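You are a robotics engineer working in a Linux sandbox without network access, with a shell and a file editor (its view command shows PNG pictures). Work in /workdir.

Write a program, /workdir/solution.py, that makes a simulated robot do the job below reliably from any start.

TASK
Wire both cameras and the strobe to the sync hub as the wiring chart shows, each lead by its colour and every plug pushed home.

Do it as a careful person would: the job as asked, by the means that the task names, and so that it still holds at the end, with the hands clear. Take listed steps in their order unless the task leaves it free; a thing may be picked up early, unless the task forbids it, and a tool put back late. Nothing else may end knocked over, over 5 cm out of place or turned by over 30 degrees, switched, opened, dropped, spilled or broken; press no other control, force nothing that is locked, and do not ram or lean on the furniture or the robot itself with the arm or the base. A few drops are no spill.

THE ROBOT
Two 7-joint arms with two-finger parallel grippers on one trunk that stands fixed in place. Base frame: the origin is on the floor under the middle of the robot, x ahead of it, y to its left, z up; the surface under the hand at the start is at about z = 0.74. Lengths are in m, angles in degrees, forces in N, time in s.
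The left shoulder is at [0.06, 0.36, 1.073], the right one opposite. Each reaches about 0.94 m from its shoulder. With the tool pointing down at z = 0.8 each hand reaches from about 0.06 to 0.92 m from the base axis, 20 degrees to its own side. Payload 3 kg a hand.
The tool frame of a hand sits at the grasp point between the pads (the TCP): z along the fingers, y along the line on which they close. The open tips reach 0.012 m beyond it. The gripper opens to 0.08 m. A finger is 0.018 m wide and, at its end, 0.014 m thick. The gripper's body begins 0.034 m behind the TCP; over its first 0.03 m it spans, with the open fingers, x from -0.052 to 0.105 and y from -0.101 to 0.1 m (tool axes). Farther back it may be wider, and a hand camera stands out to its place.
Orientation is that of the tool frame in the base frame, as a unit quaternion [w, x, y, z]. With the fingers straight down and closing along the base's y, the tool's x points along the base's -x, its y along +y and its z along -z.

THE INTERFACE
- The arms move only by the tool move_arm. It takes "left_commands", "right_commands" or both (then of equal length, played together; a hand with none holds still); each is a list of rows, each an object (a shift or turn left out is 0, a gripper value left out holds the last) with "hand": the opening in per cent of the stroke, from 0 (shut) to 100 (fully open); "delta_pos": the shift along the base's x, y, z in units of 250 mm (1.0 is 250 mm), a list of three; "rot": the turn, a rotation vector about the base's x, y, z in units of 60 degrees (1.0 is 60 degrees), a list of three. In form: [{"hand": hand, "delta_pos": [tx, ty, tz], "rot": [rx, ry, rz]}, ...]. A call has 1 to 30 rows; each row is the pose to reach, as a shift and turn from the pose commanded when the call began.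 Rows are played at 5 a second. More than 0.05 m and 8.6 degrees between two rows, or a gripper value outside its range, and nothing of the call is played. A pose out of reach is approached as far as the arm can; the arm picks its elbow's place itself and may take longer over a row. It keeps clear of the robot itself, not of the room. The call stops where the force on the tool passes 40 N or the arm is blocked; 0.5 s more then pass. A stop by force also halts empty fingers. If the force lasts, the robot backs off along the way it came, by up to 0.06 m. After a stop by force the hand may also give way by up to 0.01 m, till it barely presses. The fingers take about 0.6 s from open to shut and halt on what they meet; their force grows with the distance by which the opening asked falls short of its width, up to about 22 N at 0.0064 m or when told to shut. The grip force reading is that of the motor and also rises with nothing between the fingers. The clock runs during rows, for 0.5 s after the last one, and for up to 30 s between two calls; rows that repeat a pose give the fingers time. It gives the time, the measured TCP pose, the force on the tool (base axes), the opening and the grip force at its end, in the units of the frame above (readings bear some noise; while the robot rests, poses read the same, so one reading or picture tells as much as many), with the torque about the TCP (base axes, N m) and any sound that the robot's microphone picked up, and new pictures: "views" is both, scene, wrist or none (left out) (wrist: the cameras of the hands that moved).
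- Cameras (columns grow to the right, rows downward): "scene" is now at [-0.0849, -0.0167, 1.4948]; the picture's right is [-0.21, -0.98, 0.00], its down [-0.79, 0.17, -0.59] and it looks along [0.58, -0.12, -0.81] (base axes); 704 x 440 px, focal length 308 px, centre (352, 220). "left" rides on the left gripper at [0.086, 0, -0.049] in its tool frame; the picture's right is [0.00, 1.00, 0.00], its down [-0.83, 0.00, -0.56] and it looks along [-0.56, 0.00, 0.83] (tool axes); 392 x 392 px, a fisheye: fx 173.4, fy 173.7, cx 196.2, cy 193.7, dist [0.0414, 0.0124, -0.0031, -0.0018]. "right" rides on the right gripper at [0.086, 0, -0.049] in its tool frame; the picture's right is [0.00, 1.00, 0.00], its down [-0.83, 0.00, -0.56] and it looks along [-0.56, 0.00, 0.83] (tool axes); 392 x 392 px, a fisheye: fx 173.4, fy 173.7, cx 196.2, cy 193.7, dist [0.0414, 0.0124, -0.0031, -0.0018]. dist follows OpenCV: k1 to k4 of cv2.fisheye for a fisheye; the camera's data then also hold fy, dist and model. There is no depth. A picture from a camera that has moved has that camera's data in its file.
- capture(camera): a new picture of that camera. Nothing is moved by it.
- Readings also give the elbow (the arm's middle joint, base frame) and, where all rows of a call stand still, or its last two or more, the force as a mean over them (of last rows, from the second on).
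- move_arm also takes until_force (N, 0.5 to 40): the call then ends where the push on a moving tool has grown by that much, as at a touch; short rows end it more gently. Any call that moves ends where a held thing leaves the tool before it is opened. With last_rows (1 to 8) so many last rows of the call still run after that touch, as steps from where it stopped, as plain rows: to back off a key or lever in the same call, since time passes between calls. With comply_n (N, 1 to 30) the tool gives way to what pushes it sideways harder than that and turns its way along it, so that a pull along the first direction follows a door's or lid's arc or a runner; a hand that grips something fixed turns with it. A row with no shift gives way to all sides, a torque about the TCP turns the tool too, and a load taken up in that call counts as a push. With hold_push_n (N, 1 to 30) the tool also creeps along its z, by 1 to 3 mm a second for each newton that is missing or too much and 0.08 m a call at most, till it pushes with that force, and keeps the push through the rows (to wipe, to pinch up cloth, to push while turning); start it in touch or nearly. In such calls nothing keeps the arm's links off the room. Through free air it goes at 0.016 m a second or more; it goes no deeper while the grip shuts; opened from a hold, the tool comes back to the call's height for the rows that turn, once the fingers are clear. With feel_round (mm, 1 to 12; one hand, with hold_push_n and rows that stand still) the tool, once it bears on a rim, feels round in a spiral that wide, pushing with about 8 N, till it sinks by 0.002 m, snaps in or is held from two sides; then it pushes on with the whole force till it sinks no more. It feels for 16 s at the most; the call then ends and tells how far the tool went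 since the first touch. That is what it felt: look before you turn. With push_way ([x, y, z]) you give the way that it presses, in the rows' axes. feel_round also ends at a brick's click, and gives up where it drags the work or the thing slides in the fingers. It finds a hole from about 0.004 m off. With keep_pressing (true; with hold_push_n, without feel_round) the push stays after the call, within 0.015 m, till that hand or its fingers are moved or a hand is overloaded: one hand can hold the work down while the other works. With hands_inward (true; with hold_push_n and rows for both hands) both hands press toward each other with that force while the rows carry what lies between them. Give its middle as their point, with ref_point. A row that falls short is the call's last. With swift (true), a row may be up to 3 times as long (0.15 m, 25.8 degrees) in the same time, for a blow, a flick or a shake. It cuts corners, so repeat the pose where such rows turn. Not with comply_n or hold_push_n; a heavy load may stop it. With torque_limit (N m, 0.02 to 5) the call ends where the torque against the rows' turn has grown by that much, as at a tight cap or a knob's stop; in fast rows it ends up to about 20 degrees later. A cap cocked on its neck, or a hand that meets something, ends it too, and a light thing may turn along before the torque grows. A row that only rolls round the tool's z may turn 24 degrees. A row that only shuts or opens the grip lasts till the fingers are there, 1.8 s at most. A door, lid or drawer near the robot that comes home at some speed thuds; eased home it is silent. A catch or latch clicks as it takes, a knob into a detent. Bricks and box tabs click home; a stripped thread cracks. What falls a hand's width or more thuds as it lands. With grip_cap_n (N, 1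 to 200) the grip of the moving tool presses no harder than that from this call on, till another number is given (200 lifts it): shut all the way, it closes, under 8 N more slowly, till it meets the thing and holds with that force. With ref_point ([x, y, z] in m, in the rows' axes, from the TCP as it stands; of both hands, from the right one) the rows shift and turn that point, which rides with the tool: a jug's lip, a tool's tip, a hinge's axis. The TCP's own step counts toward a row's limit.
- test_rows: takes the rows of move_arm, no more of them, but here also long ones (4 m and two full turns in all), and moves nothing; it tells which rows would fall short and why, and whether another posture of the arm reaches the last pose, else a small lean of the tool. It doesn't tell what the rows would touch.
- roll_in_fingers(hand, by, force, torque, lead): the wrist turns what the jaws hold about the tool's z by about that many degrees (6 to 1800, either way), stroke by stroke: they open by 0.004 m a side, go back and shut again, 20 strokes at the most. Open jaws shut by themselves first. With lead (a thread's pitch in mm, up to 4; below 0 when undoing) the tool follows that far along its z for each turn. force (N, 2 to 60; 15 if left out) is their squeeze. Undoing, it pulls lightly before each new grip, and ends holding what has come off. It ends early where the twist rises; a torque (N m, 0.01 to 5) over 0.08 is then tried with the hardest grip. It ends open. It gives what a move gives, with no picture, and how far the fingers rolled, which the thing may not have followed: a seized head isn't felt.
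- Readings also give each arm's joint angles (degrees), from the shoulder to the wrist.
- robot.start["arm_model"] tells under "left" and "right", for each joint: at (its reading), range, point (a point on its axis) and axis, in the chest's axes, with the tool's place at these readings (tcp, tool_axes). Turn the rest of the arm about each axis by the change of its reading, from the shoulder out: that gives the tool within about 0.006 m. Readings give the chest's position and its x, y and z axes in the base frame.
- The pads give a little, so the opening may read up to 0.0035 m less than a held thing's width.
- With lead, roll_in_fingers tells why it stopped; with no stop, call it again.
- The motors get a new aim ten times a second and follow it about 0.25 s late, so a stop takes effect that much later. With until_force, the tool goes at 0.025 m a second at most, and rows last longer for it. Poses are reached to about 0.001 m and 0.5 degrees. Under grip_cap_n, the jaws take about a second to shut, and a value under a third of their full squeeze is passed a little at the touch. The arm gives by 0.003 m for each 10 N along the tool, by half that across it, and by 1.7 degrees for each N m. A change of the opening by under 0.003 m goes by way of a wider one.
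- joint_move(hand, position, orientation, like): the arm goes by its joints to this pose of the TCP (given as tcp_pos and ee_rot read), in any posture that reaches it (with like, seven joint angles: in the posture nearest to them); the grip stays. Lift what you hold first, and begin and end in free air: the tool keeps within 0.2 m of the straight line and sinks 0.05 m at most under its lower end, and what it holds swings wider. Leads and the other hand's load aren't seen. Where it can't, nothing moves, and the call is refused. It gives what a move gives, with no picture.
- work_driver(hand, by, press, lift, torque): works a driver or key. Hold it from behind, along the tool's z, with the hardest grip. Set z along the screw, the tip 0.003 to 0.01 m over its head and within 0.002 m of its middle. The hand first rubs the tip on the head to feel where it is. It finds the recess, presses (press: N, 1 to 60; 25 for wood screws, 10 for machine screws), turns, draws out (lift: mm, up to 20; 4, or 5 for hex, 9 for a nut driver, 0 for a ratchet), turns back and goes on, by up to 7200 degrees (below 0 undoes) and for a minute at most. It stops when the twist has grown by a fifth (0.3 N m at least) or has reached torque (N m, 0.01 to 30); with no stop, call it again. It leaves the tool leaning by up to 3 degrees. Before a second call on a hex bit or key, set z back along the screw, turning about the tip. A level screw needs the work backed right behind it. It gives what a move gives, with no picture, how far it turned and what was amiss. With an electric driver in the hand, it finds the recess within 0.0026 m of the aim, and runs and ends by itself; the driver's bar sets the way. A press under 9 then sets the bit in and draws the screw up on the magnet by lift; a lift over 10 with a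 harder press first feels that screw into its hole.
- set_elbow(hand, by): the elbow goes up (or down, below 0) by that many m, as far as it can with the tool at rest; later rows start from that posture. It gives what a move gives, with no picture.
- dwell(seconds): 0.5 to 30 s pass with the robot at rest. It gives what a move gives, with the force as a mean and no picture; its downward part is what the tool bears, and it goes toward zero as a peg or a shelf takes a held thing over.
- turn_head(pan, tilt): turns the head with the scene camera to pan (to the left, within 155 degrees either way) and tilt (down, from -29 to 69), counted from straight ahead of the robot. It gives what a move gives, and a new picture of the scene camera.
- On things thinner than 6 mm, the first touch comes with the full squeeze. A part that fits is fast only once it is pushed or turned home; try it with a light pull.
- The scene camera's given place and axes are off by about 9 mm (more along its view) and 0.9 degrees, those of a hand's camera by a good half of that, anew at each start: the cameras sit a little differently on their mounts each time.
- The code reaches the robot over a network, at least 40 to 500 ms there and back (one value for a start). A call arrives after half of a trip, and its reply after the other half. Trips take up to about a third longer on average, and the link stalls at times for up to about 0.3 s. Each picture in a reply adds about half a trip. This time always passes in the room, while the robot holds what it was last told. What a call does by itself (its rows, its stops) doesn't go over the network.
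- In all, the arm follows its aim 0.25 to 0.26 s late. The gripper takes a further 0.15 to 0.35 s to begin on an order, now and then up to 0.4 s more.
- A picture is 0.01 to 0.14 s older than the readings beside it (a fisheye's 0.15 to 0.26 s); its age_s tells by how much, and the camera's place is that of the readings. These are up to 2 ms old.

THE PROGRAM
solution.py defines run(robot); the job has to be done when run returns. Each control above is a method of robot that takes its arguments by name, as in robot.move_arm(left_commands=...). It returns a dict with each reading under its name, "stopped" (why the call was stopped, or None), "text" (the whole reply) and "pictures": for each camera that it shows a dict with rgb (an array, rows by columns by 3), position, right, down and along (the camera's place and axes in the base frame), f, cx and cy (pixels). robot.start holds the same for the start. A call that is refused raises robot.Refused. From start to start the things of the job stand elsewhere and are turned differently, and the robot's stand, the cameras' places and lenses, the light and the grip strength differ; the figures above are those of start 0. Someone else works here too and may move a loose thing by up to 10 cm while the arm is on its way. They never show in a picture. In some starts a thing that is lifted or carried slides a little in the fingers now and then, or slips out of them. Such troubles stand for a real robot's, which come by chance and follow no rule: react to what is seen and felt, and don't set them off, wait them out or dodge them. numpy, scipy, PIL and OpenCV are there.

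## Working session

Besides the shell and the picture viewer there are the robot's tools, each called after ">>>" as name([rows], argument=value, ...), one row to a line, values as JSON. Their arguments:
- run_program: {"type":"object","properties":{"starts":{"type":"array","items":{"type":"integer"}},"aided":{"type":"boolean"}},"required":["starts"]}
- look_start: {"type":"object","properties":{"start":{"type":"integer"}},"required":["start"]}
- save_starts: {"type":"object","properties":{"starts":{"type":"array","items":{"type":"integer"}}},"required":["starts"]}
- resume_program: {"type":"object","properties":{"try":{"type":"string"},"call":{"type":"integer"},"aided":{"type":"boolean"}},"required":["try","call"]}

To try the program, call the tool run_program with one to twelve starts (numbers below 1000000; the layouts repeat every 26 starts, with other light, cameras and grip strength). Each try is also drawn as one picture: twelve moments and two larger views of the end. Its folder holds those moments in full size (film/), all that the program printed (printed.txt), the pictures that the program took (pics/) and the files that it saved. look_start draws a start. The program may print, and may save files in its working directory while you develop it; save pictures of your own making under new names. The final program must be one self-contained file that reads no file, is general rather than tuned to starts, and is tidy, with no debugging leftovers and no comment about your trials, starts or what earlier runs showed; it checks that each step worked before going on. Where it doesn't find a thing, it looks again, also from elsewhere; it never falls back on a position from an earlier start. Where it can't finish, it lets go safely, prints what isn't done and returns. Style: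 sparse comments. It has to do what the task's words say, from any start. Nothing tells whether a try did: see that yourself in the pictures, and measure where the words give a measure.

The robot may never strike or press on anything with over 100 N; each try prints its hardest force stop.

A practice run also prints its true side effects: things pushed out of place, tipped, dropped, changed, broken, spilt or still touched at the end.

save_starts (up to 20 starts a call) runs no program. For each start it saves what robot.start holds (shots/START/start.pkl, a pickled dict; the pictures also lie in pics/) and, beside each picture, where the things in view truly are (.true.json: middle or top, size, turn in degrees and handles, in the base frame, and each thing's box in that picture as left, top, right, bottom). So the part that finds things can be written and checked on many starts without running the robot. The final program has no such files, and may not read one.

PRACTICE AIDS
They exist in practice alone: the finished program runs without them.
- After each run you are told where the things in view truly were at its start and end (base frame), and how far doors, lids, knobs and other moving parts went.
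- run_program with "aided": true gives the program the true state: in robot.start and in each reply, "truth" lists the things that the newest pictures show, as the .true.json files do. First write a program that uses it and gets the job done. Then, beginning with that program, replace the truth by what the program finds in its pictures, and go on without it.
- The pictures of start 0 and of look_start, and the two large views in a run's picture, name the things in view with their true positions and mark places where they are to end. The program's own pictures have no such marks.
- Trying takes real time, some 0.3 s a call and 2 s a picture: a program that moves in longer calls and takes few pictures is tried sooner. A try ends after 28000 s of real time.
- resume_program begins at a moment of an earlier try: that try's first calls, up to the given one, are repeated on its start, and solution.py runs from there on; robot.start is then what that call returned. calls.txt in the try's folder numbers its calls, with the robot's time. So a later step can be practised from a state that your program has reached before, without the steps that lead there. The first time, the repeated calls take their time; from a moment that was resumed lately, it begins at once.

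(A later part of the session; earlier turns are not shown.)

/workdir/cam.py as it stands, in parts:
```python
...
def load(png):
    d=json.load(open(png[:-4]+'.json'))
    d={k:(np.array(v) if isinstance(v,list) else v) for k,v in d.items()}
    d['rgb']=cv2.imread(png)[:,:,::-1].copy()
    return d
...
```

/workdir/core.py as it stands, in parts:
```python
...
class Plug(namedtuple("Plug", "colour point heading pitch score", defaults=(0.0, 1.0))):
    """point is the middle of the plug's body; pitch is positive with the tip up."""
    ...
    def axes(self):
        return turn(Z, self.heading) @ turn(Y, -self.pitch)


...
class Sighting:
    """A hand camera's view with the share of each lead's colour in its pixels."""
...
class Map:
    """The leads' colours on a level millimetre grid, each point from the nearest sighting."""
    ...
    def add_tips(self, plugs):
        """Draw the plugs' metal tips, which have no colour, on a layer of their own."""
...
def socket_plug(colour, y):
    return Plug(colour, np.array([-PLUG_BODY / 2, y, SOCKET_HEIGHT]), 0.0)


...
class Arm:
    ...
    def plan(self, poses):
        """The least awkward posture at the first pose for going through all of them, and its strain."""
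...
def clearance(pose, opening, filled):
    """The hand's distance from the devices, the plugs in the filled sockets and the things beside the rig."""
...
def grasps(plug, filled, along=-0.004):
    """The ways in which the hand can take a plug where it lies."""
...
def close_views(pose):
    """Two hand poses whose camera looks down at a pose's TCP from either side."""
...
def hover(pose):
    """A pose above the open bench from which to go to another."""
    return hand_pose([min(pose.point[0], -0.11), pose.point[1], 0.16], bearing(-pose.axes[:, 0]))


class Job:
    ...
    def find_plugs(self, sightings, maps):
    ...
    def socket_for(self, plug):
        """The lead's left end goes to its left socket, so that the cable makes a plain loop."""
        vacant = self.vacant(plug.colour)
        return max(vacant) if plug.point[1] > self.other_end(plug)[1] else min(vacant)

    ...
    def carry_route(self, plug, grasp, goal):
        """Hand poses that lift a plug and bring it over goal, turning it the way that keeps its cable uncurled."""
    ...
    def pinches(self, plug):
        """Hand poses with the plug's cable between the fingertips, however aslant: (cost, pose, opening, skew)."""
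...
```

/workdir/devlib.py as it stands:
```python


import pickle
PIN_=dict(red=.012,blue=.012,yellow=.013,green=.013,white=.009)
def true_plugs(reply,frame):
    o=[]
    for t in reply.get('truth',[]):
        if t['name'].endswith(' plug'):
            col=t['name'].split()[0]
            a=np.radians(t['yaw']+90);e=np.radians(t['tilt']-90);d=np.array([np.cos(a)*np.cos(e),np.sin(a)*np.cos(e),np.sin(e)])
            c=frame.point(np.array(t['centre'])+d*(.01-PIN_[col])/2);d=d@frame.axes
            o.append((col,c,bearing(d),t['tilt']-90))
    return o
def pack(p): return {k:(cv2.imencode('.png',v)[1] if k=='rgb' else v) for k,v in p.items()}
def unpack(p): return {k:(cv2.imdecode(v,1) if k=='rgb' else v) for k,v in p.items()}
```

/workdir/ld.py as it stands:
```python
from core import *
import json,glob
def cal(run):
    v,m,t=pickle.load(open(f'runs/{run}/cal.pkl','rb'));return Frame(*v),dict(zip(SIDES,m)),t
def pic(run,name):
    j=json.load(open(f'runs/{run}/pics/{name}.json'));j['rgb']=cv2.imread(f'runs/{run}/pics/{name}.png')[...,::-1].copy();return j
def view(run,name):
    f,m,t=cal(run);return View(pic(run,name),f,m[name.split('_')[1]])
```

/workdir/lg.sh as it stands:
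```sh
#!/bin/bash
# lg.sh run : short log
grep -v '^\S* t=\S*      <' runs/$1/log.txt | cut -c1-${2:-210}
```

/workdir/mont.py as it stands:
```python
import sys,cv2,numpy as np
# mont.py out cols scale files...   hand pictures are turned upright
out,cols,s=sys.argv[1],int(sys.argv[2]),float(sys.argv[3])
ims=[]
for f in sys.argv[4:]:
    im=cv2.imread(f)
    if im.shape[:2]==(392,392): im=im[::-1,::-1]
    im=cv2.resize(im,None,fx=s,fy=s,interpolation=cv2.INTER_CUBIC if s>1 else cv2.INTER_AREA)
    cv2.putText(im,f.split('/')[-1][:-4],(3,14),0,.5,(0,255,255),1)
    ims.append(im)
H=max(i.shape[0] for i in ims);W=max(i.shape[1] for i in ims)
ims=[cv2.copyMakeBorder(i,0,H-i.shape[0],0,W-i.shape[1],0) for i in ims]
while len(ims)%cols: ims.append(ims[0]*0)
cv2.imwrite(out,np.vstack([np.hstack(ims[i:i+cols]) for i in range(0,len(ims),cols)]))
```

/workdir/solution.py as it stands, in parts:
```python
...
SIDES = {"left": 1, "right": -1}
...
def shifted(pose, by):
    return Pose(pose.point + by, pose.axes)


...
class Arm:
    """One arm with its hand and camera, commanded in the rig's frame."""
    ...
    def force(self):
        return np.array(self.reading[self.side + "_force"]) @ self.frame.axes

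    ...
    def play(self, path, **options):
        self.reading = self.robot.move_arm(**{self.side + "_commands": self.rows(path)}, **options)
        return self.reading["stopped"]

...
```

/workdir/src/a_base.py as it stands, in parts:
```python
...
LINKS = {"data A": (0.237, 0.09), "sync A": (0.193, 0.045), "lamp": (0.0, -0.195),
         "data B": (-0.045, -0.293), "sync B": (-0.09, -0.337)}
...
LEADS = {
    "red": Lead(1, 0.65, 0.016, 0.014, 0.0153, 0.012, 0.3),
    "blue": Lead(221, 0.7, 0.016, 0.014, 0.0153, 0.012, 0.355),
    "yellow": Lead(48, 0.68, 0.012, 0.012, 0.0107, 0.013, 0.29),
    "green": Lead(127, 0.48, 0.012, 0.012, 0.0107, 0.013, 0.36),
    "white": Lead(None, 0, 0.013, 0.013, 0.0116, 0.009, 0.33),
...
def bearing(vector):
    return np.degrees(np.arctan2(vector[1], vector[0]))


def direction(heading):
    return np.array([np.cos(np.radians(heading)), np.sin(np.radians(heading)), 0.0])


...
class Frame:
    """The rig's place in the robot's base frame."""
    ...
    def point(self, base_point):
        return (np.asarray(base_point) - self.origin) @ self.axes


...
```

>>> run_program(starts=[23,21,6,16], aided=true)

```text
start 23: the program ran to its end; ended at 963 s after 351 calls; force stops 0; side effects: none; picture: runs/016_start23/film.png
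truly, at the start (base frame, m): red lead middle [0.39, 0.11, 0.743]; red plug middle [0.405, 0.283, 0.747], turned -5.0 degrees; red plug middle [0.375, -0.063, 0.747], turned 175.0 degrees; green lead middle [0.407, -0.085, 0.743]; green plug middle [0.432, 0.118, 0.746], turned -7.0 degrees; green plug middle [0.383, -0.287, 0.746], turned 173.0 degrees; white lead middle [0.474, -0.036, 0.743]; white plug middle [0.474, 0.151, 0.746], turned 0.0 degrees; white plug middle [0.471, -0.223, 0.746], turned 180.0 degrees; blue lead middle [0.521, -0.131, 0.743]; blue plug middle [0.511, 0.072, 0.747], turned 3.0 degrees; blue plug middle [0.531, -0.334, 0.747], turned -177.0 degrees; yellow lead middle [0.561, 0.049, 0.743]; yellow plug middle [0.538, 0.222, 0.746], turned 8.0 degrees; yellow plug middle [0.586, -0.123, 0.746], turned -172.0 degrees; lens middle [0.515, 0.455, 0.759], turned 90.0 degrees
truly, at the end (base frame, m): red lead middle [0.544, 0.209, 0.767]; red plug middle [0.632, 0.285, 0.781], turned -90.0 degrees; red plug middle [0.633, 0.138, 0.78], turned -90.0 degrees; green lead middle [0.544, -0.167, 0.761]; green plug middle [0.633, -0.042, 0.78], turned -90.0 degrees; green plug middle [0.633, -0.289, 0.78], turned -90.0 degrees; white lead middle [0.557, -0.025, 0.761]; white plug middle [0.631, 0.048, 0.78], turned -91.0 degrees; white plug middle [0.631, -0.147, 0.78], turned -89.0 degrees; blue lead middle [0.546, -0.122, 0.76]; blue plug middle [0.632, 0.003, 0.78], turned -90.0 degrees; blue plug middle [0.633, -0.245, 0.78], turned -90.0 degrees; yellow lead middle [0.558, 0.143, 0.763]; yellow plug middle [0.633, 0.241, 0.78], turned 96.0 degrees; yellow plug middle [0.633, 0.093, 0.78], turned 90.0 degrees; diffuser cap middle [0.435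, 0.54, 0.746], turned 90.0 degrees
The yellow lead is drawn out.
A blue plug is in its socket.
A white plug is in its socket.
The yellow lead is drawn out.
A white plug is in its socket.
A yellow plug is in its socket.
A yellow plug is in its socket.
A green plug is in its socket.
A green plug is in its socket.
A red plug is in its socket.
A red plug is in its socket.
Setback: something is in the way at the blue plug.
A blue plug is in its socket.
All five leads are wired.

start 21: the program ran to its end; ended at 915 s after 392 calls; force stops 0; side effects: none; picture: runs/016_start21/film.png
truly, at the start (base frame, m): red lead middle [0.415, 0.136, 0.743]; red plug middle [0.425, 0.309, 0.747], turned -8.0 degrees; red plug middle [0.41, -0.037, 0.747], turned 175.0 degrees; green lead middle [0.455, 0.182, 0.743]; green plug middle [0.442, 0.382, 0.746], turned 15.0 degrees; green plug middle [0.447, -0.021, 0.746], turned -179.0 degrees; white lead middle [0.482, 0.094, 0.743]; white plug middle [0.492, 0.281, 0.746], turned -3.0 degrees; white plug middle [0.47, -0.092, 0.746], turned 177.0 degrees; blue lead middle [0.558, 0.038, 0.743]; blue plug middle [0.53, 0.24, 0.747], turned 8.0 degrees; blue plug middle [0.586, -0.163, 0.747], turned -172.0 degrees; yellow lead middle [0.564, 0.187, 0.743]; yellow plug middle [0.543, 0.359, 0.746], turned 7.0 degrees; yellow plug middle [0.586, 0.014, 0.746], turned -173.0 degrees; lens middle [0.515, 0.555, 0.759], turned 90.0 degrees
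truly, at the end (base frame, m): red lead middle [0.545, 0.309, 0.764]; red plug middle [0.632, 0.385, 0.78], turned -90.0 degrees; red plug middle [0.632, 0.238, 0.78], turned -89.0 degrees; green lead middle [0.544, -0.067, 0.763]; green plug middle [0.633, 0.058, 0.78], turned -90.0 degrees; green plug middle [0.633, -0.189, 0.78], turned -90.0 degrees; white lead middle [0.544, 0.049, 0.761]; white plug middle [0.631, 0.148, 0.78], turned -91.0 degrees; white plug middle [0.631, -0.047, 0.78], turned -90.0 degrees; blue lead middle [0.546, -0.022, 0.758]; blue plug middle [0.633, 0.103, 0.78], turned -90.0 degrees; blue plug middle [0.633, -0.145, 0.78], turned -90.0 degrees; yellow lead middle [0.544, 0.263, 0.769]; yellow plug middle [0.633, 0.341, 0.78], turned 89.0 degrees; yellow plug middle [0.633, 0.193, 0.78], turned 90.0 degrees; knurled nut middle [0.435, 0.56, 0.748], turned 90.0 degrees
truly, parts that move: tag box left front ear turns from 90 (shut) to 0 (open) degrees: -0 at the start, -0 to -0 on the way, -0 at the end
The yellow lead is drawn out.
The yellow lead is drawn out.
The blue lead is drawn out.
A blue plug is in its socket.
A blue plug is in its socket.
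A white plug is in its socket.
A yellow plug is in its socket.
A white plug is in its socket.
Setback: something is in the way at the yellow plug.
Setback: something is in the way at the red plug.
A red plug is in its socket.
A red plug is in its socket.
A green plug is in its socket.
A green plug is in its socket.
The yellow lead is drawn out.
A yellow plug is in its socket.
All five leads are wired.

start 6: the program ran to its end; ended at 2167 s after 907 calls; force stops 2, the hardest at 40 N; side effects: none; picture: runs/016_start6/film.png
truly, at the start (base frame, m): red lead middle [0.288, -0.088, 0.743]; red plug middle [0.296, 0.085, 0.747], turned -2.0 degrees; red plug middle [0.281, -0.261, 0.747], turned 178.0 degrees; green lead middle [0.36, -0.183, 0.744]; green plug middle [0.375, 0.021, 0.746], turned 0.0 degrees; green plug middle [0.351, -0.386, 0.746], turned 177.0 degrees; white lead middle [0.346, 0.026, 0.743]; white plug middle [0.31, 0.209, 0.746], turned 9.0 degrees; white plug middle [0.388, -0.155, 0.746], turned -172.0 degrees; blue lead middle [0.454, -0.208, 0.743]; blue plug middle [0.419, -0.008, 0.747], turned 7.0 degrees; blue plug middle [0.489, -0.409, 0.747], turned -170.0 degrees; yellow lead middle [0.444, -0.023, 0.744]; yellow plug middle [0.45, 0.151, 0.746], turned -2.0 degrees; yellow plug middle [0.427, -0.196, 0.746], turned 173.0 degrees; wiring chart middle [0.774, 0.054, 0.873], turned -82.0 degrees
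truly, at the end (base frame, m): red lead middle [0.446, 0.176, 0.779]; red plug middle [0.532, 0.235, 0.78], turned -90.0 degrees; red plug middle [0.532, 0.087, 0.779], turned -88.0 degrees; green lead middle [0.493, -0.17, 0.782]; green plug middle [0.531, -0.091, 0.78], turned -92.0 degrees; green plug middle [0.532, -0.337, 0.78], turned -95.0 degrees; white lead middle [0.48, -0.067, 0.784]; white plug middle [0.53, -0.002, 0.779], turned -92.0 degrees; white plug middle [0.53, -0.196, 0.78], turned -93.0 degrees; blue lead middle [0.453, -0.159, 0.769]; blue plug middle [0.532, -0.046, 0.78], turned -93.0 degrees; blue plug middle [0.532, -0.294, 0.78], turned -91.0 degrees; yellow lead middle [0.444, 0.018, 0.762]; yellow plug middle [0.332, 0.103, 0.749], turned 103.0 degrees; yellow plug middle [0.533, 0.041, 0.78], turned -86.0 degrees; camera module middle [0.415, 0.485, 0.761], turned -76.0 degrees
A blue plug is in its socket.
A green plug is in its socket.
Setback: something is in the way at the yellow plug.
A blue plug is in its socket.
A white plug is in its socket.
A white plug is in its socket.
A red plug is in its socket.
A red plug is in its socket.
A yellow plug is in its socket.
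A green plug is in its socket.
Setback: the lead is caught.
Setback: the lead is caught.
Setback: the lead is caught.
Setback: the lead is caught.
Setback: the lead is caught.
Setback: the lead is caught.
The yellow lead is drawn out.
Setback: the lead is caught.
Setback: the lead is caught.
Setback: the lead is caught.
Setback: the lead is caught.
The yellow lead is drawn out.
Setback: the lead is caught.
Setback: the lead is caught.
The yellow lead is drawn out.
Setback: the lead is caught.
Setback: the lead is caught.
The yellow lead is drawn out.
Setback: the lead is caught.
Setback: the lead is caught.
The yellow lead is drawn out.
Setback: the lead is caught.
Setback: the lead is caught.
The yellow lead is drawn out.
Setback: the lead is caught.
Setback: the lead is caught.
The yellow lead is drawn out.
Setback: the lead is caught.
Setback: the lead is caught.
The yellow lead is drawn out.
Setback: the lead is caught.
Setback: the lead is caught.
Setback: the lead is caught.
Setback: the lead slipped out of the fingers.
The yellow lead is drawn out.
Setback: the lead is caught.
The yellow lead is drawn out.
Setback: the lead is caught.
Setback: the lead is caught.
Giving up: too many setbacks.
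Not wired: yellow.

start 16: the program ran to its end; ended at 981 s after 415 calls; force stops 1, the hardest at 40 N; side effects: none; picture: runs/016_start16/film.png
truly, at the start (base frame, m): red lead middle [0.375, 0.035, 0.743]; red plug middle [0.416, 0.204, 0.747], turned -13.0 degrees; red plug middle [0.335, -0.133, 0.747], turned 167.0 degrees; green lead middle [0.361, -0.122, 0.743]; green plug middle [0.374, 0.081, 0.746], turned -5.0 degrees; green plug middle [0.347, -0.326, 0.746], turned 176.0 degrees; white lead middle [0.416, -0.096, 0.743]; white plug middle [0.423, 0.091, 0.746], turned -3.0 degrees; white plug middle [0.407, -0.282, 0.746], turned 177.0 degrees; blue lead middle [0.525, -0.08, 0.743]; blue plug middle [0.469, 0.114, 0.747], turned 14.0 degrees; blue plug middle [0.554, -0.281, 0.747], turned -179.0 degrees; yellow lead middle [0.505, 0.012, 0.744]; yellow plug middle [0.5, 0.185, 0.746], turned 4.0 degrees; yellow plug middle [0.514, -0.162, 0.746], turned -175.0 degrees; wiring chart middle [0.801, 0.041, 0.873], turned -104.0 degrees
truly, at the end (base frame, m): red lead middle [0.496, 0.153, 0.764]; red plug middle [0.582, 0.235, 0.78], turned -90.0 degrees; red plug middle [0.582, 0.088, 0.78], turned -90.0 degrees; green lead middle [0.494, -0.216, 0.76]; green plug middle [0.583, -0.092, 0.78], turned 94.0 degrees; green plug middle [0.583, -0.339, 0.78], turned -82.0 degrees; white lead middle [0.491, -0.103, 0.771]; white plug middle [0.581, -0.002, 0.78], turned -90.0 degrees; white plug middle [0.581, -0.197, 0.78], turned -90.0 degrees; blue lead middle [0.527, -0.136, 0.774]; blue plug middle [0.582, -0.047, 0.78], turned -91.0 degrees; blue plug middle [0.583, -0.294, 0.78], turned -91.0 degrees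; yellow lead middle [0.532, 0.071, 0.772]; yellow plug middle [0.583, 0.191, 0.78], turned 93.0 degrees; yellow plug middle [0.583, 0.043, 0.78], turned 89.0 degrees; diffuser cap middle [0.385, 0.49, 0.746], turned 90.0 degrees
The yellow lead is drawn out.
The yellow lead is drawn out.
The blue lead is drawn out.
A blue plug is in its socket.
Setback: something is in the way at the blue plug.
A red plug is in its socket.
Setback: something is in the way at the red plug.
A green plug is in its socket.
A green plug is in its socket.
A yellow plug is in its socket.
A blue plug is in its socket.
A yellow plug is in its socket.
A red plug is in its socket.
A white plug is in its socket.
A white plug is in its socket.
All five leads are wired.
```

```bash
cd /workdir; ./lg.sh 016_start6 | grep -v "   press" | head -120; for r in 016_start23 016_start21 016_start16; do echo $r; ./lg.sh $r 260| grep -B2 "TROUBLE\|stopped"; done
```

```text
[33 t=54] STOCK home [] 4.6s pic 040_right
[33 t=54] plug_in <blue [-0.056 -0.408  0.006] h-80 p0 s1.11>
[39 t=68]   sight <blue [-0.0553 -0.4036  0.007 ] h-80 p0 s0.84> err(along,across,up) [-1.9  0.5 -1.2] h 0.1 p 0.2
[42 t=75]   gripped right 0.0153 G(f0 l2 [-0.0027 -0.      0.0082])
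[46 t=97]    text heard: snap
[46 t=97]   push True off [-0.4  0.8  1.5] open 0.0152
[52 t=105] STOCK home [-0.293] 3.1s pic 065_right
[52 t=105] plug_in <green [-0.17   0.02   0.006] h90 p0 s1.01>
[58 t=118]   sight <green [-0.1691  0.0196  0.006 ] h91 p-0 s0.89> err(along,across,up) [-2.2 -1.2 -1.2] h 0.7 p -0.1
[61 t=125]   gripped left 0.0108 G(f1 l6 [-0.003   0.      0.0099])
[65 t=145]    text heard: snap
[65 t=145]   push True off [-1.   0.1  0.9] open 0.0108
[71 t=155] STOCK home [-0.293, -0.09] 3.3s pic 090_right
[71 t=155] plug_in <green [-0.196 -0.394  0.006] h-90 p0 s0.99>
[71 t=155]   unfeasible plug_in 0.1s
[71 t=155] plug_in <yellow [-0.096  0.15   0.006] h90 p0 s1.17>
[77 t=168]   sight <yellow [-0.0961  0.1509  0.006 ] h88 p0 s0.97> err(along,across,up) [-2.   0.4 -1.2] h 0.1 p 0.1
[79 t=173]   TROUBLE set_down something is in the way at the yellow plug right 0.0193 P([-0.0948  0.1469  0.0282] yaw88) F [-0.8  1.5 -0.7] [ 48.5  41.1   3.5 109.    2.3  25.2 -39.3] P([-0.0963  0.1469  0.0149
[85 t=181] STOCK home [-0.293, -0.09] 3.0s pic 106_right
[85 t=181] plug_in <green [-0.196 -0.394  0.006] h-90 p0 s0.96>
[85 t=181]   unfeasible plug_in 0.1s
[85 t=181] plug_in <blue [-0.122 -0.012  0.006] h100 p0 s1.15>
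[91 t=195]   sight <blue [-0.1233 -0.008   0.007 ] h104 p0 s0.79> err(along,across,up) [-1.5 -0.4 -1.2] h 0.1 p 0.3
[95 t=203]   gripped left 0.0153 G(f1 l6 [-0.0034  0.      0.0101])
[99 t=217]    text heard: snap
[99 t=217]   push True off [-1.4  0.3  0.1] open 0.015
[105 t=227] STOCK home [-0.293, -0.09, -0.045] 2.6s pic 130_right
[105 t=227] plug_in <green [-0.196 -0.394  0.006] h-90 p0 s0.97>
[105 t=227]   unfeasible plug_in 0.1s
[105 t=227] plug_in <white [-0.236  0.212  0.006] h100 p0 s0.80>
[111 t=240]   sight <white [-0.2357  0.2109  0.0065] h99 p0 s0.73> err(along,across,up) [-0.7  0.  -0.7] h -0.4 p 0.2
[114 t=247]   gripped right 0.0119 G(f0 l6 [-0.0049 -0.      0.0086])
[118 t=274]    text heard: snap
[118 t=274]   push True off [-0.7  1.   1. ] open 0.0119
[124 t=283] STOCK home [-0.293, -0.09, -0.045, 0.0] 2.3s pic 152_right
[124 t=283] plug_in <green [-0.196 -0.394  0.006] h-90 p0 s0.99>
[124 t=283]   unfeasible plug_in 0.1s
[124 t=283] plug_in <white [-0.174 -0.188  0.006] h-60 p0 s1.05>
[130 t=299]   sight <white [-0.1733 -0.1887  0.0074] h-59 p1 s0.86> err(along,across,up) [ 0.6 -0.1 -0.9] h -0.6 p 1.3
[133 t=306]   gripped left 0.0121 G(f1 l6 [-0.0096  0.      0.0082])
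[137 t=322]    text heard: snap
[137 t=322]   push True off [1.9 0.7 0.6] open 0.0121
[143 t=333] STOCK home [-0.293, -0.195, -0.09, -0.045, 0.0] 2.5s pic 174_right
[143 t=333] plug_in <green [-0.196 -0.394  0.006] h-90 p0 s0.97>
[143 t=333]   unfeasible plug_in 0.1s
[143 t=333] plug_in <red [-0.262 -0.258  0.006] h-90 p0 s1.22>
[149 t=348]   sight <red [-0.2625 -0.2585  0.0069] h-92 p0 s0.91> err(along,across,up) [ 0.5  1.2 -1.3] h -0.2 p 0.1
[152 t=355]   gripped left 0.0154 G(f1 l6 [-0.0043  0.      0.0085])
[156 t=383]    text heard: snap
[156 t=383]   push True off [0.5 0.5 0.6] open 0.0154
[162 t=394] STOCK home [-0.293, -0.195, -0.09, -0.045, 0.0, 0.09] 2.3s pic 196_right
[162 t=394] plug_in <green [-0.196 -0.394  0.006] h-90 p0 s0.97>
[162 t=394]   unfeasible plug_in 0.1s
[162 t=394] plug_in <red [-0.28   0.228  0.006] h110 p0 s1.22>
[168 t=410]   sight <red [-0.2788  0.2268  0.007 ] h104 p-0 s0.88> err(along,across,up) [-1.4 -0.4 -1.2] h -0.8 p -0.2
[171 t=417]   gripped right 0.0155 G(f1 l6 [-0.0038 -0.      0.0079])
[175 t=441]    text heard: snap
[175 t=441]   push True off [-0.3  1.   0.2] open 0.0155
[181 t=451] STOCK home [-0.293, -0.195, -0.09, -0.045, 0.0, 0.09, 0.237] 1.8s pic 217_right
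[181 t=451] plug_in <green [-0.196 -0.394  0.006] h-90 p0 s0.95>
[181 t=451]   unfeasible plug_in 0.1s
[181 t=451] plug_in <yellow [-0.144 -0.186  0.006] h-110 p0 s1.15>
[187 t=463]   sight <yellow [-0.1439 -0.1864  0.0078] h-113 p0 s0.99> err(along,across,up) [-1.4  0.9  0.6] h 0.4 p 0.0
[190 t=470]   gripped left 0.0102 G(f0 l6 [-0.0029  0.      0.0113])
[194 t=491]    text heard: snap
[194 t=491]   push True off [-0.1 -0.   2. ] open 0.0107
[200 t=499] STOCK home [-0.293, -0.195, -0.09, -0.045, 0.0, 0.045, 0.09, 0.237] 1.8s pic 238_right
[200 t=499] draw_out <yellow [-0.094  0.154  0.006] h100 p0 s1.19>
[200 t=499] rake <yellow [-0.094  0.154  0.006] h100 p0 s1.19>
[200 t=499]   unfeasible rake 0.1s
[200 t=499]   unfeasible draw_out 0.2s
[200 t=499] plug_in <green [-0.202 -0.256  0.006] h-90 p0 s0.94>
[200 t=499]   unfeasible plug_in 0.1s
[200 t=499] move_closer <green [-0.202 -0.256  0.006] h-90 p0 s0.94>
[206 t=514]   sight <green [-0.2027 -0.2557  0.0059] h-94 p0 s0.87> err(along,across,up) [-0.7  0.9 -1.3] h 0.2 p 0.1
[210 t=523]   gripped left 0.011 G(f1 l6 [-0.0021  0.      0.0084])
[211 t=529] lay_down left P([-0.1615 -0.2788  0.0144] yaw135)
[219 t=545] STOCK home [-0.293, -0.195, -0.09, -0.045, 0.0, 0.045, 0.09, 0.237] 2.0s pic 258_right
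[219 t=545] plug_in <green [-0.146 -0.284  0.006] h-70 p0 s1.00>
[225 t=556]   sight <green [-0.1461 -0.28    0.0064] h-70 p0 s0.90> err(along,across,up) [-1.2  0.4 -0.8] h 0.1 p 0.4
[228 t=564]   gripped right 0.0107 G(f0 l6 [-0.0061  0.      0.0088])
[232 t=584]    text heard: snap
[232 t=584]   push True off [1.4 1.3 0.9] open 0.0111
[238 t=591] STOCK home [-0.337, -0.293, -0.195, -0.09, -0.045, 0.0, 0.045, 0.09, 0.237] 1.4s pic 279_right
[238 t=591] plug_in <yellow [-0.106  0.094  0.006] h80 p0 s0.93>
[244 t=603]   sight <yellow [-0.1049  0.0946  0.006 ] h77 p-0 s0.84> err(along,across,up) [-1.  -1.2 -1.2] h 0.4 p -0.0
[247 t=610]   gripped left 0.0104 G(f1 l6 [-0.0095 -0.      0.0112])
[248 t=616] lay_down left P([-0.1067  0.0853  0.0172] yaw-103)
[252 t=626]   TROUBLE carry the lead is caught left 0.0176 P([-0.1065  0.0863  0.1495] yaw-103) F [-0.1  0.3  0.5] [ 33.7   6.    3.3 141.4 -10.1  35.7 -57.5] pic 285_left
[256 t=631] STOCK home [-0.337, -0.293, -0.195, -0.09, -0.045, 0.0, 0.045, 0.09, 0.237] 1.4s pic 298_right
[256 t=631] plug_in <yellow [-0.106  0.098  0.006] h70 p0 s1.18>
[262 t=644]   sight <yellow [-0.1063  0.0943  0.006 ] h70 p-0 s0.87> err(along,across,up) [-7.7 -1.4 -1.2] h -0.1 p -0.0
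[265 t=651]   gripped left 0.0107 G(f1 l6 [-0.0037  0.      0.0083])
[266 t=657] lay_down left P([-0.1078  0.0909  0.0143] yaw-110)
[270 t=669]   TROUBLE carry the lead is caught left 0.0171 P([-0.1099  0.0922  0.1501] yaw-110) F [ 0.2 -0.7 -0.5] [ 35.5   5.    1.2 143.  -10.2  34.4 -65.3] pic 304_left
[274 t=674] STOCK home [-0.337, -0.293, -0.195, -0.09, -0.045, 0.0, 0.045, 0.09, 0.237] 1.4s pic 317_right
[274 t=674] move_closer <yellow [-0.104  0.108  0.006] h60 p0 s1.12>
[280 t=686]   sight <yellow [-0.1066  0.1071  0.0067] h64 p3 s0.96> err(along,across,up) [-1.  -0.  -0.5] h -0.2 p 2.7
[283 t=693]   gripped right 0.0106 G(f0 l6 [-0.0034 -0.      0.0108])
[284 t=699] lay_down right P([-0.1079  0.1034  0.0173] yaw64)
[288 t=709]   TROUBLE carry the lead is caught right 0.0178 P([-0.1095  0.1059  0.1498] yaw64) F [ 0.3  0.1 -0.9] [ 44.   20.1   6.7 124.1   0.7  27.1 -14.3] pic 324_right
[292 t=713] STOCK home [-0.337, -0.293, -0.195, -0.09, -0.045, 0.0, 0.045, 0.09, 0.237] 1.5s pic 336_right
[292 t=713] draw_out <yellow [-0.108  0.112  0.006] h60 p0 s1.17>
[292 t=713] rake <yellow [-0.108  0.112  0.006] h60 p0 s1.17>
[292 t=713]   unfeasible rake 0.1s
[292 t=713]   unfeasible draw_out 0.2s
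[292 t=713] move_closer <yellow [-0.108  0.112  0.006] h60 p0 s1.17>
[298 t=725]   sight <yellow [-0.1085  0.1128  0.0062] h56 p1 s0.96> err(along,across,up) [-1.8  0.2 -1. ] h 0.1 p 0.6
[301 t=732]   gripped right 0.0108 G(f0 l6 [-0.0041 -0.      0.0083])
[302 t=738] lay_down right P([-0.109   0.1081  0.0145] yaw56)
[306 t=748]   TROUBLE carry the lead is caught right 0.0182 P([-0.1097  0.111   0.1508] yaw57) F [-0.5 -0.8  0.8] [ 47.7  20.8   3.5 121.8  -0.5  30.5  -5.1] pic 343_right
[310 t=754] STOCK home [-0.337, -0.293, -0.195, -0.09, -0.045, 0.0, 0.045, 0.09, 0.237] 1.6s pic 355_right
[310 t=754] draw_out <yellow [-0.106  0.122  0.006] h50 p0 s1.14>
[310 t=754] rake <yellow [-0.106  0.122  0.006] h50 p0 s1.14>
[310 t=754]   unfeasible rake 0.1s
[310 t=754]   unfeasible draw_out 0.2s
[310 t=754] plug_in <yellow [-0.106  0.122  0.006] h50 p0 s1.14>
[316 t=770]   sight <yellow [-0.108   0.1204  0.0071] h54 p1 s0.85> err(along,across,up) [-1.7 -0.6 -0.1] h -0.0 p 1.2
[319 t=777]   gripped right 0.0106 G(f1 l6 [-0.0093  0.      0.0101])
[320 t=783] lay_down right P([-0.1148  0.1137  0.017 ] yaw-126)
016_start23
[236 t=666] plug_in <blue [-0.126  0.022  0.006] h80 p0 s1.13>
[242 t=680]   sight <blue [-0.1269  0.023   0.007 ] h82 p0 s0.79> err(along,across,up) [-1.5 -0.4 -1.8] h -0.6 p 0.0
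[244 t=686]   TROUBLE set_down something is in the way at the blue plug left 0.0223 P([-0.1269  0.0198  0.0201] yaw-98) F [-0.5 -1.3  2.3] [ 35.4  33.2  -2.4 124.3 -10.2  25.2 -55.2] P([-0.1275  0.019   0.0171] yaw-98) pic 286_left
016_start21
[175 t=404] plug_in <yellow [-0.18   0.224  0.006] h70 p0 s1.15>
[181 t=415]   sight <yellow [-0.1799  0.2219  0.0066] h64 p-1 s0.98> err(along,across,up) [ 2.7 -0.7  1.2] h 179.3 p -0.6
[183 t=420]   TROUBLE set_down something is in the way at the yellow plug left 0.0184 P([-0.1797  0.2227  0.0245] yaw64) F [ 0.5 -0.8  0.5] [  4.5  20.4  -8.6 152.9 -24.1   4.5  84.9] P([-0.1799  0.222   0.0176] yaw64) pic 216_left
--
[189 t=428] plug_in <red [-0.236 -0.182  0.006] h-100 p0 s1.24>
[195 t=441]   sight <red [-0.2352 -0.1829  0.0072] h-95 p0 s0.92> err(along,across,up) [-2.3 -0.4  0.8] h 0.5 p 0.4
[197 t=446]   TROUBLE set_down something is in the way at the red plug left 0.0234 P([-0.2358 -0.1786  0.0244] yaw-94) F [-0.4 -0.6 -0.4] [ 42.9  29.7   5.  132.9   9.3  13.6 -56. ] P([-0.2349 -0.1789  0.0173] yaw-95) pic 231_left
016_start16
[61 t=119] STOCK home [] 2.9s pic 077_right
[61 t=119] draw_out <blue [-0.038 -0.278  0.006] h-80 p0 s1.10>
[65 t=135]    stopped move_arm stopped in row 7 (left hand): the force on the tool passed its limit at 40 N (the readings are from after the stop); the commanded pose is now the mea
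--
[95 t=205] plug_in <blue [-0.162 -0.298  0.006] h-80 p0 s1.21>
[101 t=219]   sight <blue [-0.1636 -0.2956  0.0074] h-83 p-2 s0.84> err(along,across,up) [-0.4  0.5 -1. ] h -1.1 p 1.4
[103 t=224]   TROUBLE set_down something is in the way at the blue plug right 0.0234 P([-0.1642 -0.2896  0.0258] yaw97) F [0.2 0.6 0.4] [ 13.   18.   -5.3 156.2 -23.6   6.6 -65.4] P([-0.1641 -0.2919  0.0174] yaw97) pic 126_right
--
[132 t=297] plug_in <red [-0.178  0.224  0.006] h60 p0 s1.24>
[138 t=314]   sight <red [-0.1806  0.2224  0.007 ] h63 p-0 s0.92> err(along,across,up) [-1.5 -0.5 -0.3] h -0.7 p -0.1
[140 t=318]   TROUBLE set_down something is in the way at the red plug right 0.0233 P([-0.1808  0.219   0.0216] yaw-117) F [-0.6 -0.1  0.1] [  56.4   46.5    2.1   99.6   -2.2   28.  -183.7] P([-0.1824  0.2188  0.0149] yaw-117) pic 169_right
```

```bash
cd /workdir && python mont.py v/a.png 4 1.0 runs/016_start6/pics/{105_left,237_left,278_left,285_left}.png runs/016_start23/pics/286_left.png runs/016_start21/pics/{216_left,231_left}.png runs/016_start16/pics/{126_right,169_right,076_left,077_right}.png $(ls runs/016_start6/pics/09[3-9]_right.png | tail -1)
```

```text
(no output)
```

View /workdir/v/a.png

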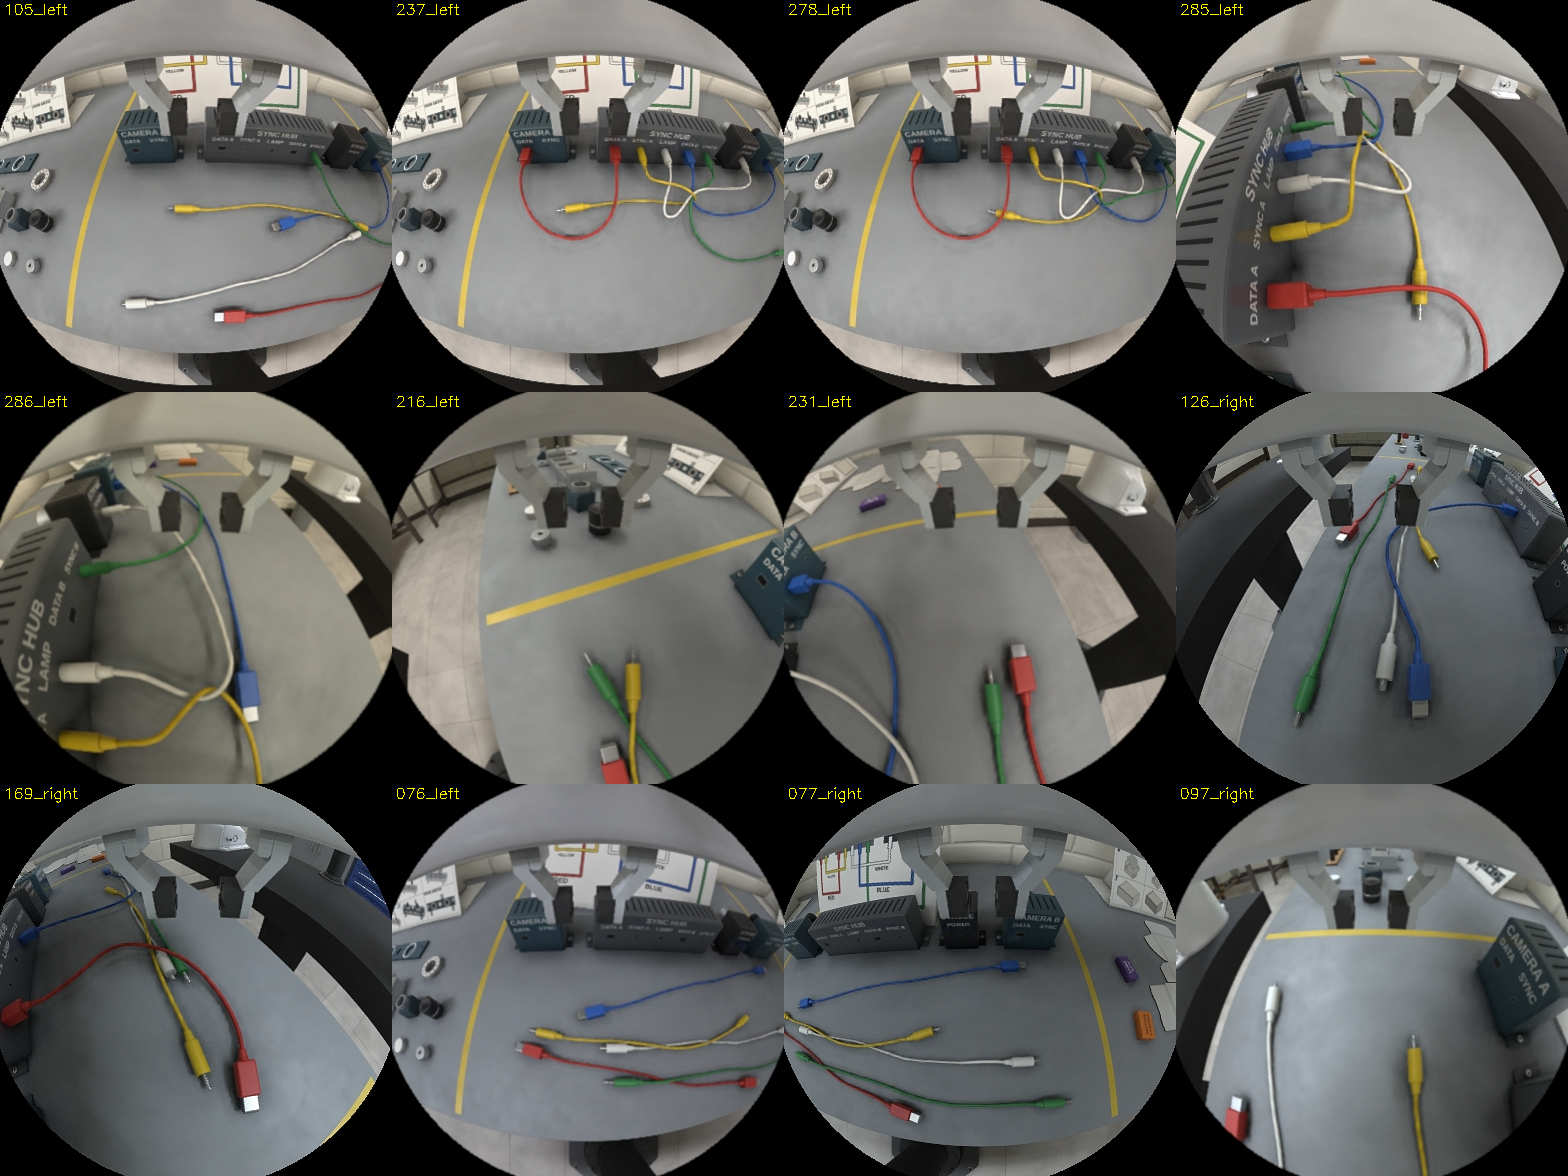

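```bash
cd /workdir && for r in runs/016_*; do echo $r $(stat -c %y $r/pics/000_left.png | cut -c12-19) $(stat -c %y $r/cal.pkl| cut -c12-19); done; nproc; grep -A6 "^\[61 t=119\] draw_out" runs/016_start16/log.txt | cut -c1-250; grep -B3 -A3 "40 N" runs/016_start6/log.txt | cut -c1-200 | grep -v "      <"; sed -n 62,76p runs/016_start16/calls.txt
cat > t10.py <<'E'
from ld import *
class R:
    Refused=Exception
    start=pickle.load(open('shots/16/start.pkl','rb'))
def job(run,names):
    j=Job(R);f,m,t=cal(run)
    for a in j.arms: a.frame=f
    j.tapes=t;S=[Sighting(view(run,n),t) for n in names]
    j.sockets={'white':LINKS['lamp'],'red':LINKS['data A'],'blue':LINKS['data B'],'yellow':LINKS['sync A'],'green':LINKS['sync B']}
    j.felt={y:y for v in LINKS.values() for y in v}
    j.bench=Map(S);j.filled=set();j.loose={c:[] for c in LEADS};j.find_plugs(S,[j.bench]);j.bench.add_tips(sum(j.loose.values(),[]))
    return j,S
if __name__=='__main__':
    j,S=job('016_start16',['076_left','077_right'])
    p=min(j.loose['blue'],key=lambda p:p.point[1])
    for c,pose,o,sk in j.pinches(p)[:4]: print(round(c,3),pose.point.round(4),round(bearing(-pose.axes[:,0])),pose.axes[:,2].round(2),o,sk,clearance(pose,o,[]))
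E
python t10.py
```

```text
runs/016_start16 00:00:00 18:42:01
runs/016_start21 00:00:00 18:39:01
runs/016_start23 00:00:00 18:39:13
runs/016_start6 00:00:00 19:12:43
2
[61 t=119] draw_out <blue [-0.038 -0.278  0.006] h-80 p0 s1.10>
[65 t=135]    stopped move_arm stopped in row 7 (left hand): the force on the tool passed its limit at 40 N (the readings are from after the stop); the commanded pose is now the mea
[68 t=146] lay_down left P([-0.1648 -0.2259  0.0173] yaw-79)
[76 t=156] STOCK home [] 3.2s pic 096_right
[76 t=156]      <red [-0.26  -0.128  0.006] h-110 p0 s1.22> err [ 0.   2.4 -1.3] -7
[76 t=156]      <red [-0.178  0.204  0.006] h70 p0 s1.20> err [ 2.2 -0.9 -1.3] -7
[76 t=156]      <blue [-0.114  0.112  0.006] h60 p0 s1.19> err [ 1.3 -1.1 -1.3] -1
[551 t=1322] move_closer <yellow [-0.158  0.144  0.006] h80 p0 s1.12>
[557 t=1335]   sight <yellow [-0.1597  0.1424  0.0065] h75 p1 s0.97> err(along,across,up) [-1.6  0.3 -0.8] h -0.2 p 0.5
[559 t=1341]    stopped move_arm stopped in row 8 (right hand): the force on the tool passed its limit at 40 N (the readings are from after the stop); the commanded pose is now the me
[561 t=1343]   gripped right 0.0106 G(f0 l6 [-0.0042  0.      0.0083])
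[562 t=1348] lay_down right P([-0.1609  0.1383  0.0147] yaw75)
[566 t=1358]   TROUBLE carry the lead is caught right 0.0177 P([-0.1655  0.1408  0.1506] yaw75) F [-0.4  0.1 -0.1] [ 50.8  19.8   6.1 123.5   1.4  29.9 -19.7] pic 613_right
--
[810 t=1909] plug_in <yellow [-0.208  0.118  0.006] h120 p0 s1.13>
[816 t=1922]   sight <yellow [-0.2097  0.1175  0.0064] h121 p1 s0.96> err(along,across,up) [ 4.7  0.1 -0.8] h 179.3 p 0.6
[819 t=1928]   gripped right 0.0109 G(f0 l6 [-0.0036  0.      0.0093])
[820 t=1938]    stopped move_arm stopped in row 19 (right hand): the force on the tool passed its limit at 40 N (the readings are from after the stop); the commanded pose is now the m
[820 t=1938]    text heard: thud
[820 t=1938]   TROUBLE carry the lead slipped out of the fingers right 0.0 P([-0.0676  0.1782  0.0738] yaw18) F [0.6 0.6 0.4] [ 72.5  43.7 -21.8  99.3  18.9  36.4  23.6] pic 879_right
[826 t=1946] STOCK home [-0.337, -0.293, -0.195, -0.09, -0.045, 0.0, 0.045, 0.09, 0.237] 1.6s pic 889_right
62 127.6 s joint_move
63 130.2 s joint_move
64 132.6 s move_arm
65 134.8 s move_arm
66 135.7 s move_arm
67 137.6 s move_arm
68 145.6 s move_arm
69 146.7 s move_arm
70 148.9 s move_arm
71 150.4 s move_arm
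72 152.2 s move_arm
73 154.1 s joint_move
74 156.4 s joint_move
75 156.6 s capture
76 156.9 s capture
0.078 [-0.0478 -0.2259  0.0143] -29 [ 0.21 -0.12 -0.97] 0.0400088029352999 50 0.004471448787343457
0.082 [-0.0489 -0.2206  0.0143] -29 [ 0.21 -0.12 -0.97] 0.0400088029352999 50 0.006693159935994633
0.089 [-0.0507 -0.2093  0.0143] -39 [ 0.19 -0.15 -0.97] 0.031157866254513823 40 0.005169979527492777
0.093 [-0.051  -0.2097  0.0143] -29 [ 0.21 -0.12 -0.97] 0.0400088029352999 50 0.00543125742357857
```

```bash
cd /workdir && cat > exp4.py <<'E'


def run(robot):
    np.set_printoptions(precision=4,suppress=True,linewidth=150)
    a=min([Arm(robot,s) for s in SIDES],key=lambda a:a.pose.point[2])
    print(a.pose.point,a.pose.axes[:,2],a.opening,a.joints)
    for k in range(14):
        s=a.play([shifted(a.pose,-(.004 if k<3 else .001)*Z)]*2)
        print(k,a.pose.point,a.force.round(1),a.reading[a.side+'_torque'],s and s[:80])
        if a.force[2]>8 or s: break
    robot.capture(camera=a.side)
    robot.turn_head(pan=-15,tilt=50)
E
cat src/*.py devlib.py exp4.py > solution.py
```

```text
(no output)
```

>>> resume_program(try="016_start16", call=64)

```text
start 16: the program ran to its end; ended at 148 s after 16 calls; force stops 0; side effects: sync blue lead is still touched; picture: runs/017_start16/film.png
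truly, at the start (base frame, m): red lead middle [0.375, 0.035, 0.743]; red plug middle [0.416, 0.204, 0.747], turned -13.0 degrees; red plug middle [0.335, -0.133, 0.747], turned 167.0 degrees; green lead middle [0.361, -0.122, 0.743]; green plug middle [0.374, 0.081, 0.746], turned -5.0 degrees; green plug middle [0.347, -0.326, 0.746], turned 176.0 degrees; white lead middle [0.416, -0.096, 0.743]; white plug middle [0.423, 0.091, 0.746], turned -3.0 degrees; white plug middle [0.407, -0.282, 0.746], turned 177.0 degrees; blue lead middle [0.525, -0.08, 0.743]; blue plug middle [0.469, 0.114, 0.747], turned 14.0 degrees; blue plug middle [0.554, -0.281, 0.747], turned -179.0 degrees; yellow lead middle [0.505, 0.012, 0.744]; yellow plug middle [0.5, 0.185, 0.746], turned 4.0 degrees; yellow plug middle [0.514, -0.162, 0.746], turned -175.0 degrees; wiring chart middle [0.801, 0.041, 0.873], turned -104.0 degrees
truly, at the end (base frame, m): red lead middle [0.375, 0.035, 0.743]; red plug middle [0.335, -0.133, 0.747], turned 167.0 degrees; green lead middle [0.361, -0.122, 0.743]; green plug middle [0.374, 0.081, 0.746], turned -5.0 degrees; green plug middle [0.347, -0.326, 0.746], turned 176.0 degrees; white lead middle [0.412, -0.098, 0.743]; white plug middle [0.422, 0.088, 0.747], turned -3.0 degrees; white plug middle [0.406, -0.284, 0.747], turned 180.0 degrees; blue lead middle [0.529, -0.08, 0.743]; blue plug middle [0.554, -0.281, 0.747], turned -177.0 degrees; yellow lead middle [0.425, 0.017, 0.746]; yellow plug middle [0.443, -0.153, 0.746], turned -159.0 degrees; logger battery middle [0.555, -0.53, 0.748], turned 7.0 degrees; motion logger middle [0.435, -0.52, 0.748], turned -10.0 degrees; tag box left inner wall middle [0.467, -0.623, 0.741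], turned to 0.0 degrees (shut 90.0, open 0.0); tag box left wall top middle [0.467, -0.658, 0.741], turned to 0.0 degrees (shut 90.0, open 0.0)
truly, parts that move: tag box left inner wall turns from 90 (shut) to 0 (open) degrees: 0 at the start, 0 to 0 on the way, 0 at the end; tag box left wall top turns from 90 (shut) to 0 (open) degrees: 0 at the start, 0 to 0 on the way, 0 at the end
[ 0.5463 -0.226   0.0341] [ 0.2143 -0.1217 -0.9692] 0.0397 [53.2 55.9 -3.1 81.6 -5.6 29.5 27.1]
0 [ 0.5452 -0.2272  0.0293] [ 0.2 -0.4 -0.6] [-0.01, -0.04, 0.01] None
1 [ 0.5455 -0.2273  0.0252] [-0.6  0.8  1. ] [0.0, 0.0, 0.01] None
2 [ 0.5465 -0.2273  0.0207] [ 0.3 -0.2 -0.2] [0.01, 0.04, 0.03] None
3 [ 0.5471 -0.2265  0.0188] [-0.2 -0.1  0.8] [0.0, -0.04, 0.0] None
4 [ 0.547  -0.2277  0.0182] [ 0.  -0.6  0.2] [0.0, 0.0, 0.03] None
5 [ 0.5471 -0.2277  0.0172] [-0.8 -0.3 -0.4] [-0.02, 0.0, 0.0] None
6 [ 0.5483 -0.2278  0.016 ] [ 0.2 -0.2 -0.2] [0.0, 0.02, 0.0] None
7 [ 0.5471 -0.2276  0.0152] [-1.  -0.2  0.3] [-0.02, 0.02, 0.02] None
8 [ 0.5468 -0.228   0.0142] [0.4 0.5 1.1] [0.01, -0.04, 0.02] None
9 [ 0.5468 -0.2281  0.0141] [-0.3  1.   2. ] [0.06, -0.02, 0.02] None
10 [ 0.5468 -0.2278  0.0141] [ 1.3 -1.5  4.4] [0.08, -0.02, 0.0] None
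11 [ 0.5468 -0.2278  0.0141] [-0.9 -2.6  4.1] [0.06, -0.03, 0.0] None
12 [ 0.5468 -0.2279  0.0141] [-3.1  2.9  6.3] [0.1, 0.02, 0.0] None
13 [ 0.5468 -0.2279  0.0141] [-4.3  3.1  8.2] [0.13, 0.08, 0.0] None
```

```bash
cd /workdir && cat > t11.py <<'E'
from t10 import *
import time
j,S=job('016_start16',['076_left','077_right'])
j.filled=set()
def feas(plug,goal):
    out=''
    for grasp in grasps(plug,[]):
        pose=grasp.pose(plug)
        poses=[hover(pose),*close_views(pose),pose,*j.carry_route(plug,grasp,goal),grasp.pose(goal),shifted(grasp.pose(goal),.03*X)]
        for a in j.arms:
            if a.plan(poses)[0]<np.inf: out+=(a.side[0].upper() if grasp.flipped else a.side[0])
    return out
for fx,fy in((.545,0),(.545,-.05),(.545,.15),(.72,0),(.695,.15)):
    for a in j.arms: a.frame=Frame(fx,fy,.74,0)
    print('face',fx,fy)
    for col,h,ys in(('green',-90,(-.42,-.35,-.28,-.2,-.1,0)),('red',90,(.3,.22,.12,0,-.1))):
        for d in(.12,.2,.27):
            row=[]
            for y in ys:
                p=Plug(col,np.array([-d,y,.007]),h);o=Plug(col,p.point-.38*direction(h),-h);j.loose[col]=[p,o]
                g=socket_plug(col,j.socket_for(p));g=g._replace(point=g.point-.024*X)
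                row.append(f'{y}:{feas(p,g):4s}')
            print('  ',col,d,*row)
E
time python t11.py
```

```text
face 0.545 0
   green 0.12 -0.42:rR   -0.35:rR   -0.28:     -0.2:     -0.1:     0:    
   green 0.2 -0.42:     -0.35:     -0.28:     -0.2:     -0.1:     0:    
   green 0.27 -0.42:     -0.35:     -0.28:     -0.2:     -0.1:     0:    
   red 0.12 0.3:lLR  0.22:rLR  0.12:rLR  0:rL   -0.1:rL  
   red 0.2 0.3:R    0.22:rLR  0.12:rLR  0:rL   -0.1:rL  
   red 0.27 0.3:R    0.22:rR   0.12:rLR  0:rL   -0.1:rL  
face 0.545 -0.05
   green 0.12 -0.42:rR   -0.35:rR   -0.28:     -0.2:     -0.1:     0:    
   green 0.2 -0.42:     -0.35:     -0.28:     -0.2:     -0.1:     0:    
   green 0.27 -0.42:     -0.35:     -0.28:     -0.2:     -0.1:     0:    
   red 0.12 0.3:lLR  0.22:rLR  0.12:rLR  0:rL   -0.1:rL  
   red 0.2 0.3:R    0.22:rLR  0.12:rLR  0:rL   -0.1:rL  
   red 0.27 0.3:R    0.22:rR   0.12:rLR  0:rL   -0.1:L   
face 0.545 0.15
   green 0.12 -0.42:rLR  -0.35:lLR  -0.28:lLR  -0.2:lR   -0.1:lR   0:lR  
   green 0.2 -0.42:L    -0.35:lLR  -0.28:lLR  -0.2:lR   -0.1:lR   0:lR  
   green 0.27 -0.42:L    -0.35:lL   -0.28:lLR  -0.2:lR   -0.1:lR   0:R   
   red 0.12 0.3:lL   0.22:     0.12:     0:     -0.1:    
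   red 0.2 0.3:     0.22:     0.12:     0:     -0.1:    
   red 0.27 0.3:     0.22:     0.12:     0:     -0.1:    
face 0.72 0
   green 0.12 -0.42:rR   -0.35:rR   -0.28:rR   -0.2:rR   -0.1:rR   0:rR  
   green 0.2 -0.42:rR   -0.35:rR   -0.28:rR   -0.2:rR   -0.1:rR   0:R   
   green 0.27 -0.42:rR   -0.35:rR   -0.28:rR   -0.2:rR   -0.1:R    0:R   
   red 0.12 0.3:lL   0.22:lL   0.12:lL   0:lL   -0.1:L   
   red 0.2 0.3:lL   0.22:lL   0.12:lL   0:L    -0.1:L   
   red 0.27 0.3:lL   0.22:lL   0.12:L    0:L    -0.1:L   
face 0.695 0.15
   green 0.12 -0.42:rR   -0.35:rR   -0.28:rR   -0.2:rR   -0.1:R    0:    
   green 0.2 -0.42:rR   -0.35:rR   -0.28:rR   -0.2:R    -0.1:R    0:R   
   green 0.27 -0.42:rR   -0.35:R    -0.28:R    -0.2:R    -0.1:R    0:R   
   red 0.12 0.3:lL   0.22:lL   0.12:lL   0:lL   -0.1:lL  
   red 0.2 0.3:lL   0.22:lL   0.12:lL   0:lL   -0.1:L   
   red 0.27 0.3:lL   0.22:lL   0.12:lL   0:L    -0.1:L   
real	1m27.876s
user	1m26.777s
sys	0m0.629s
```

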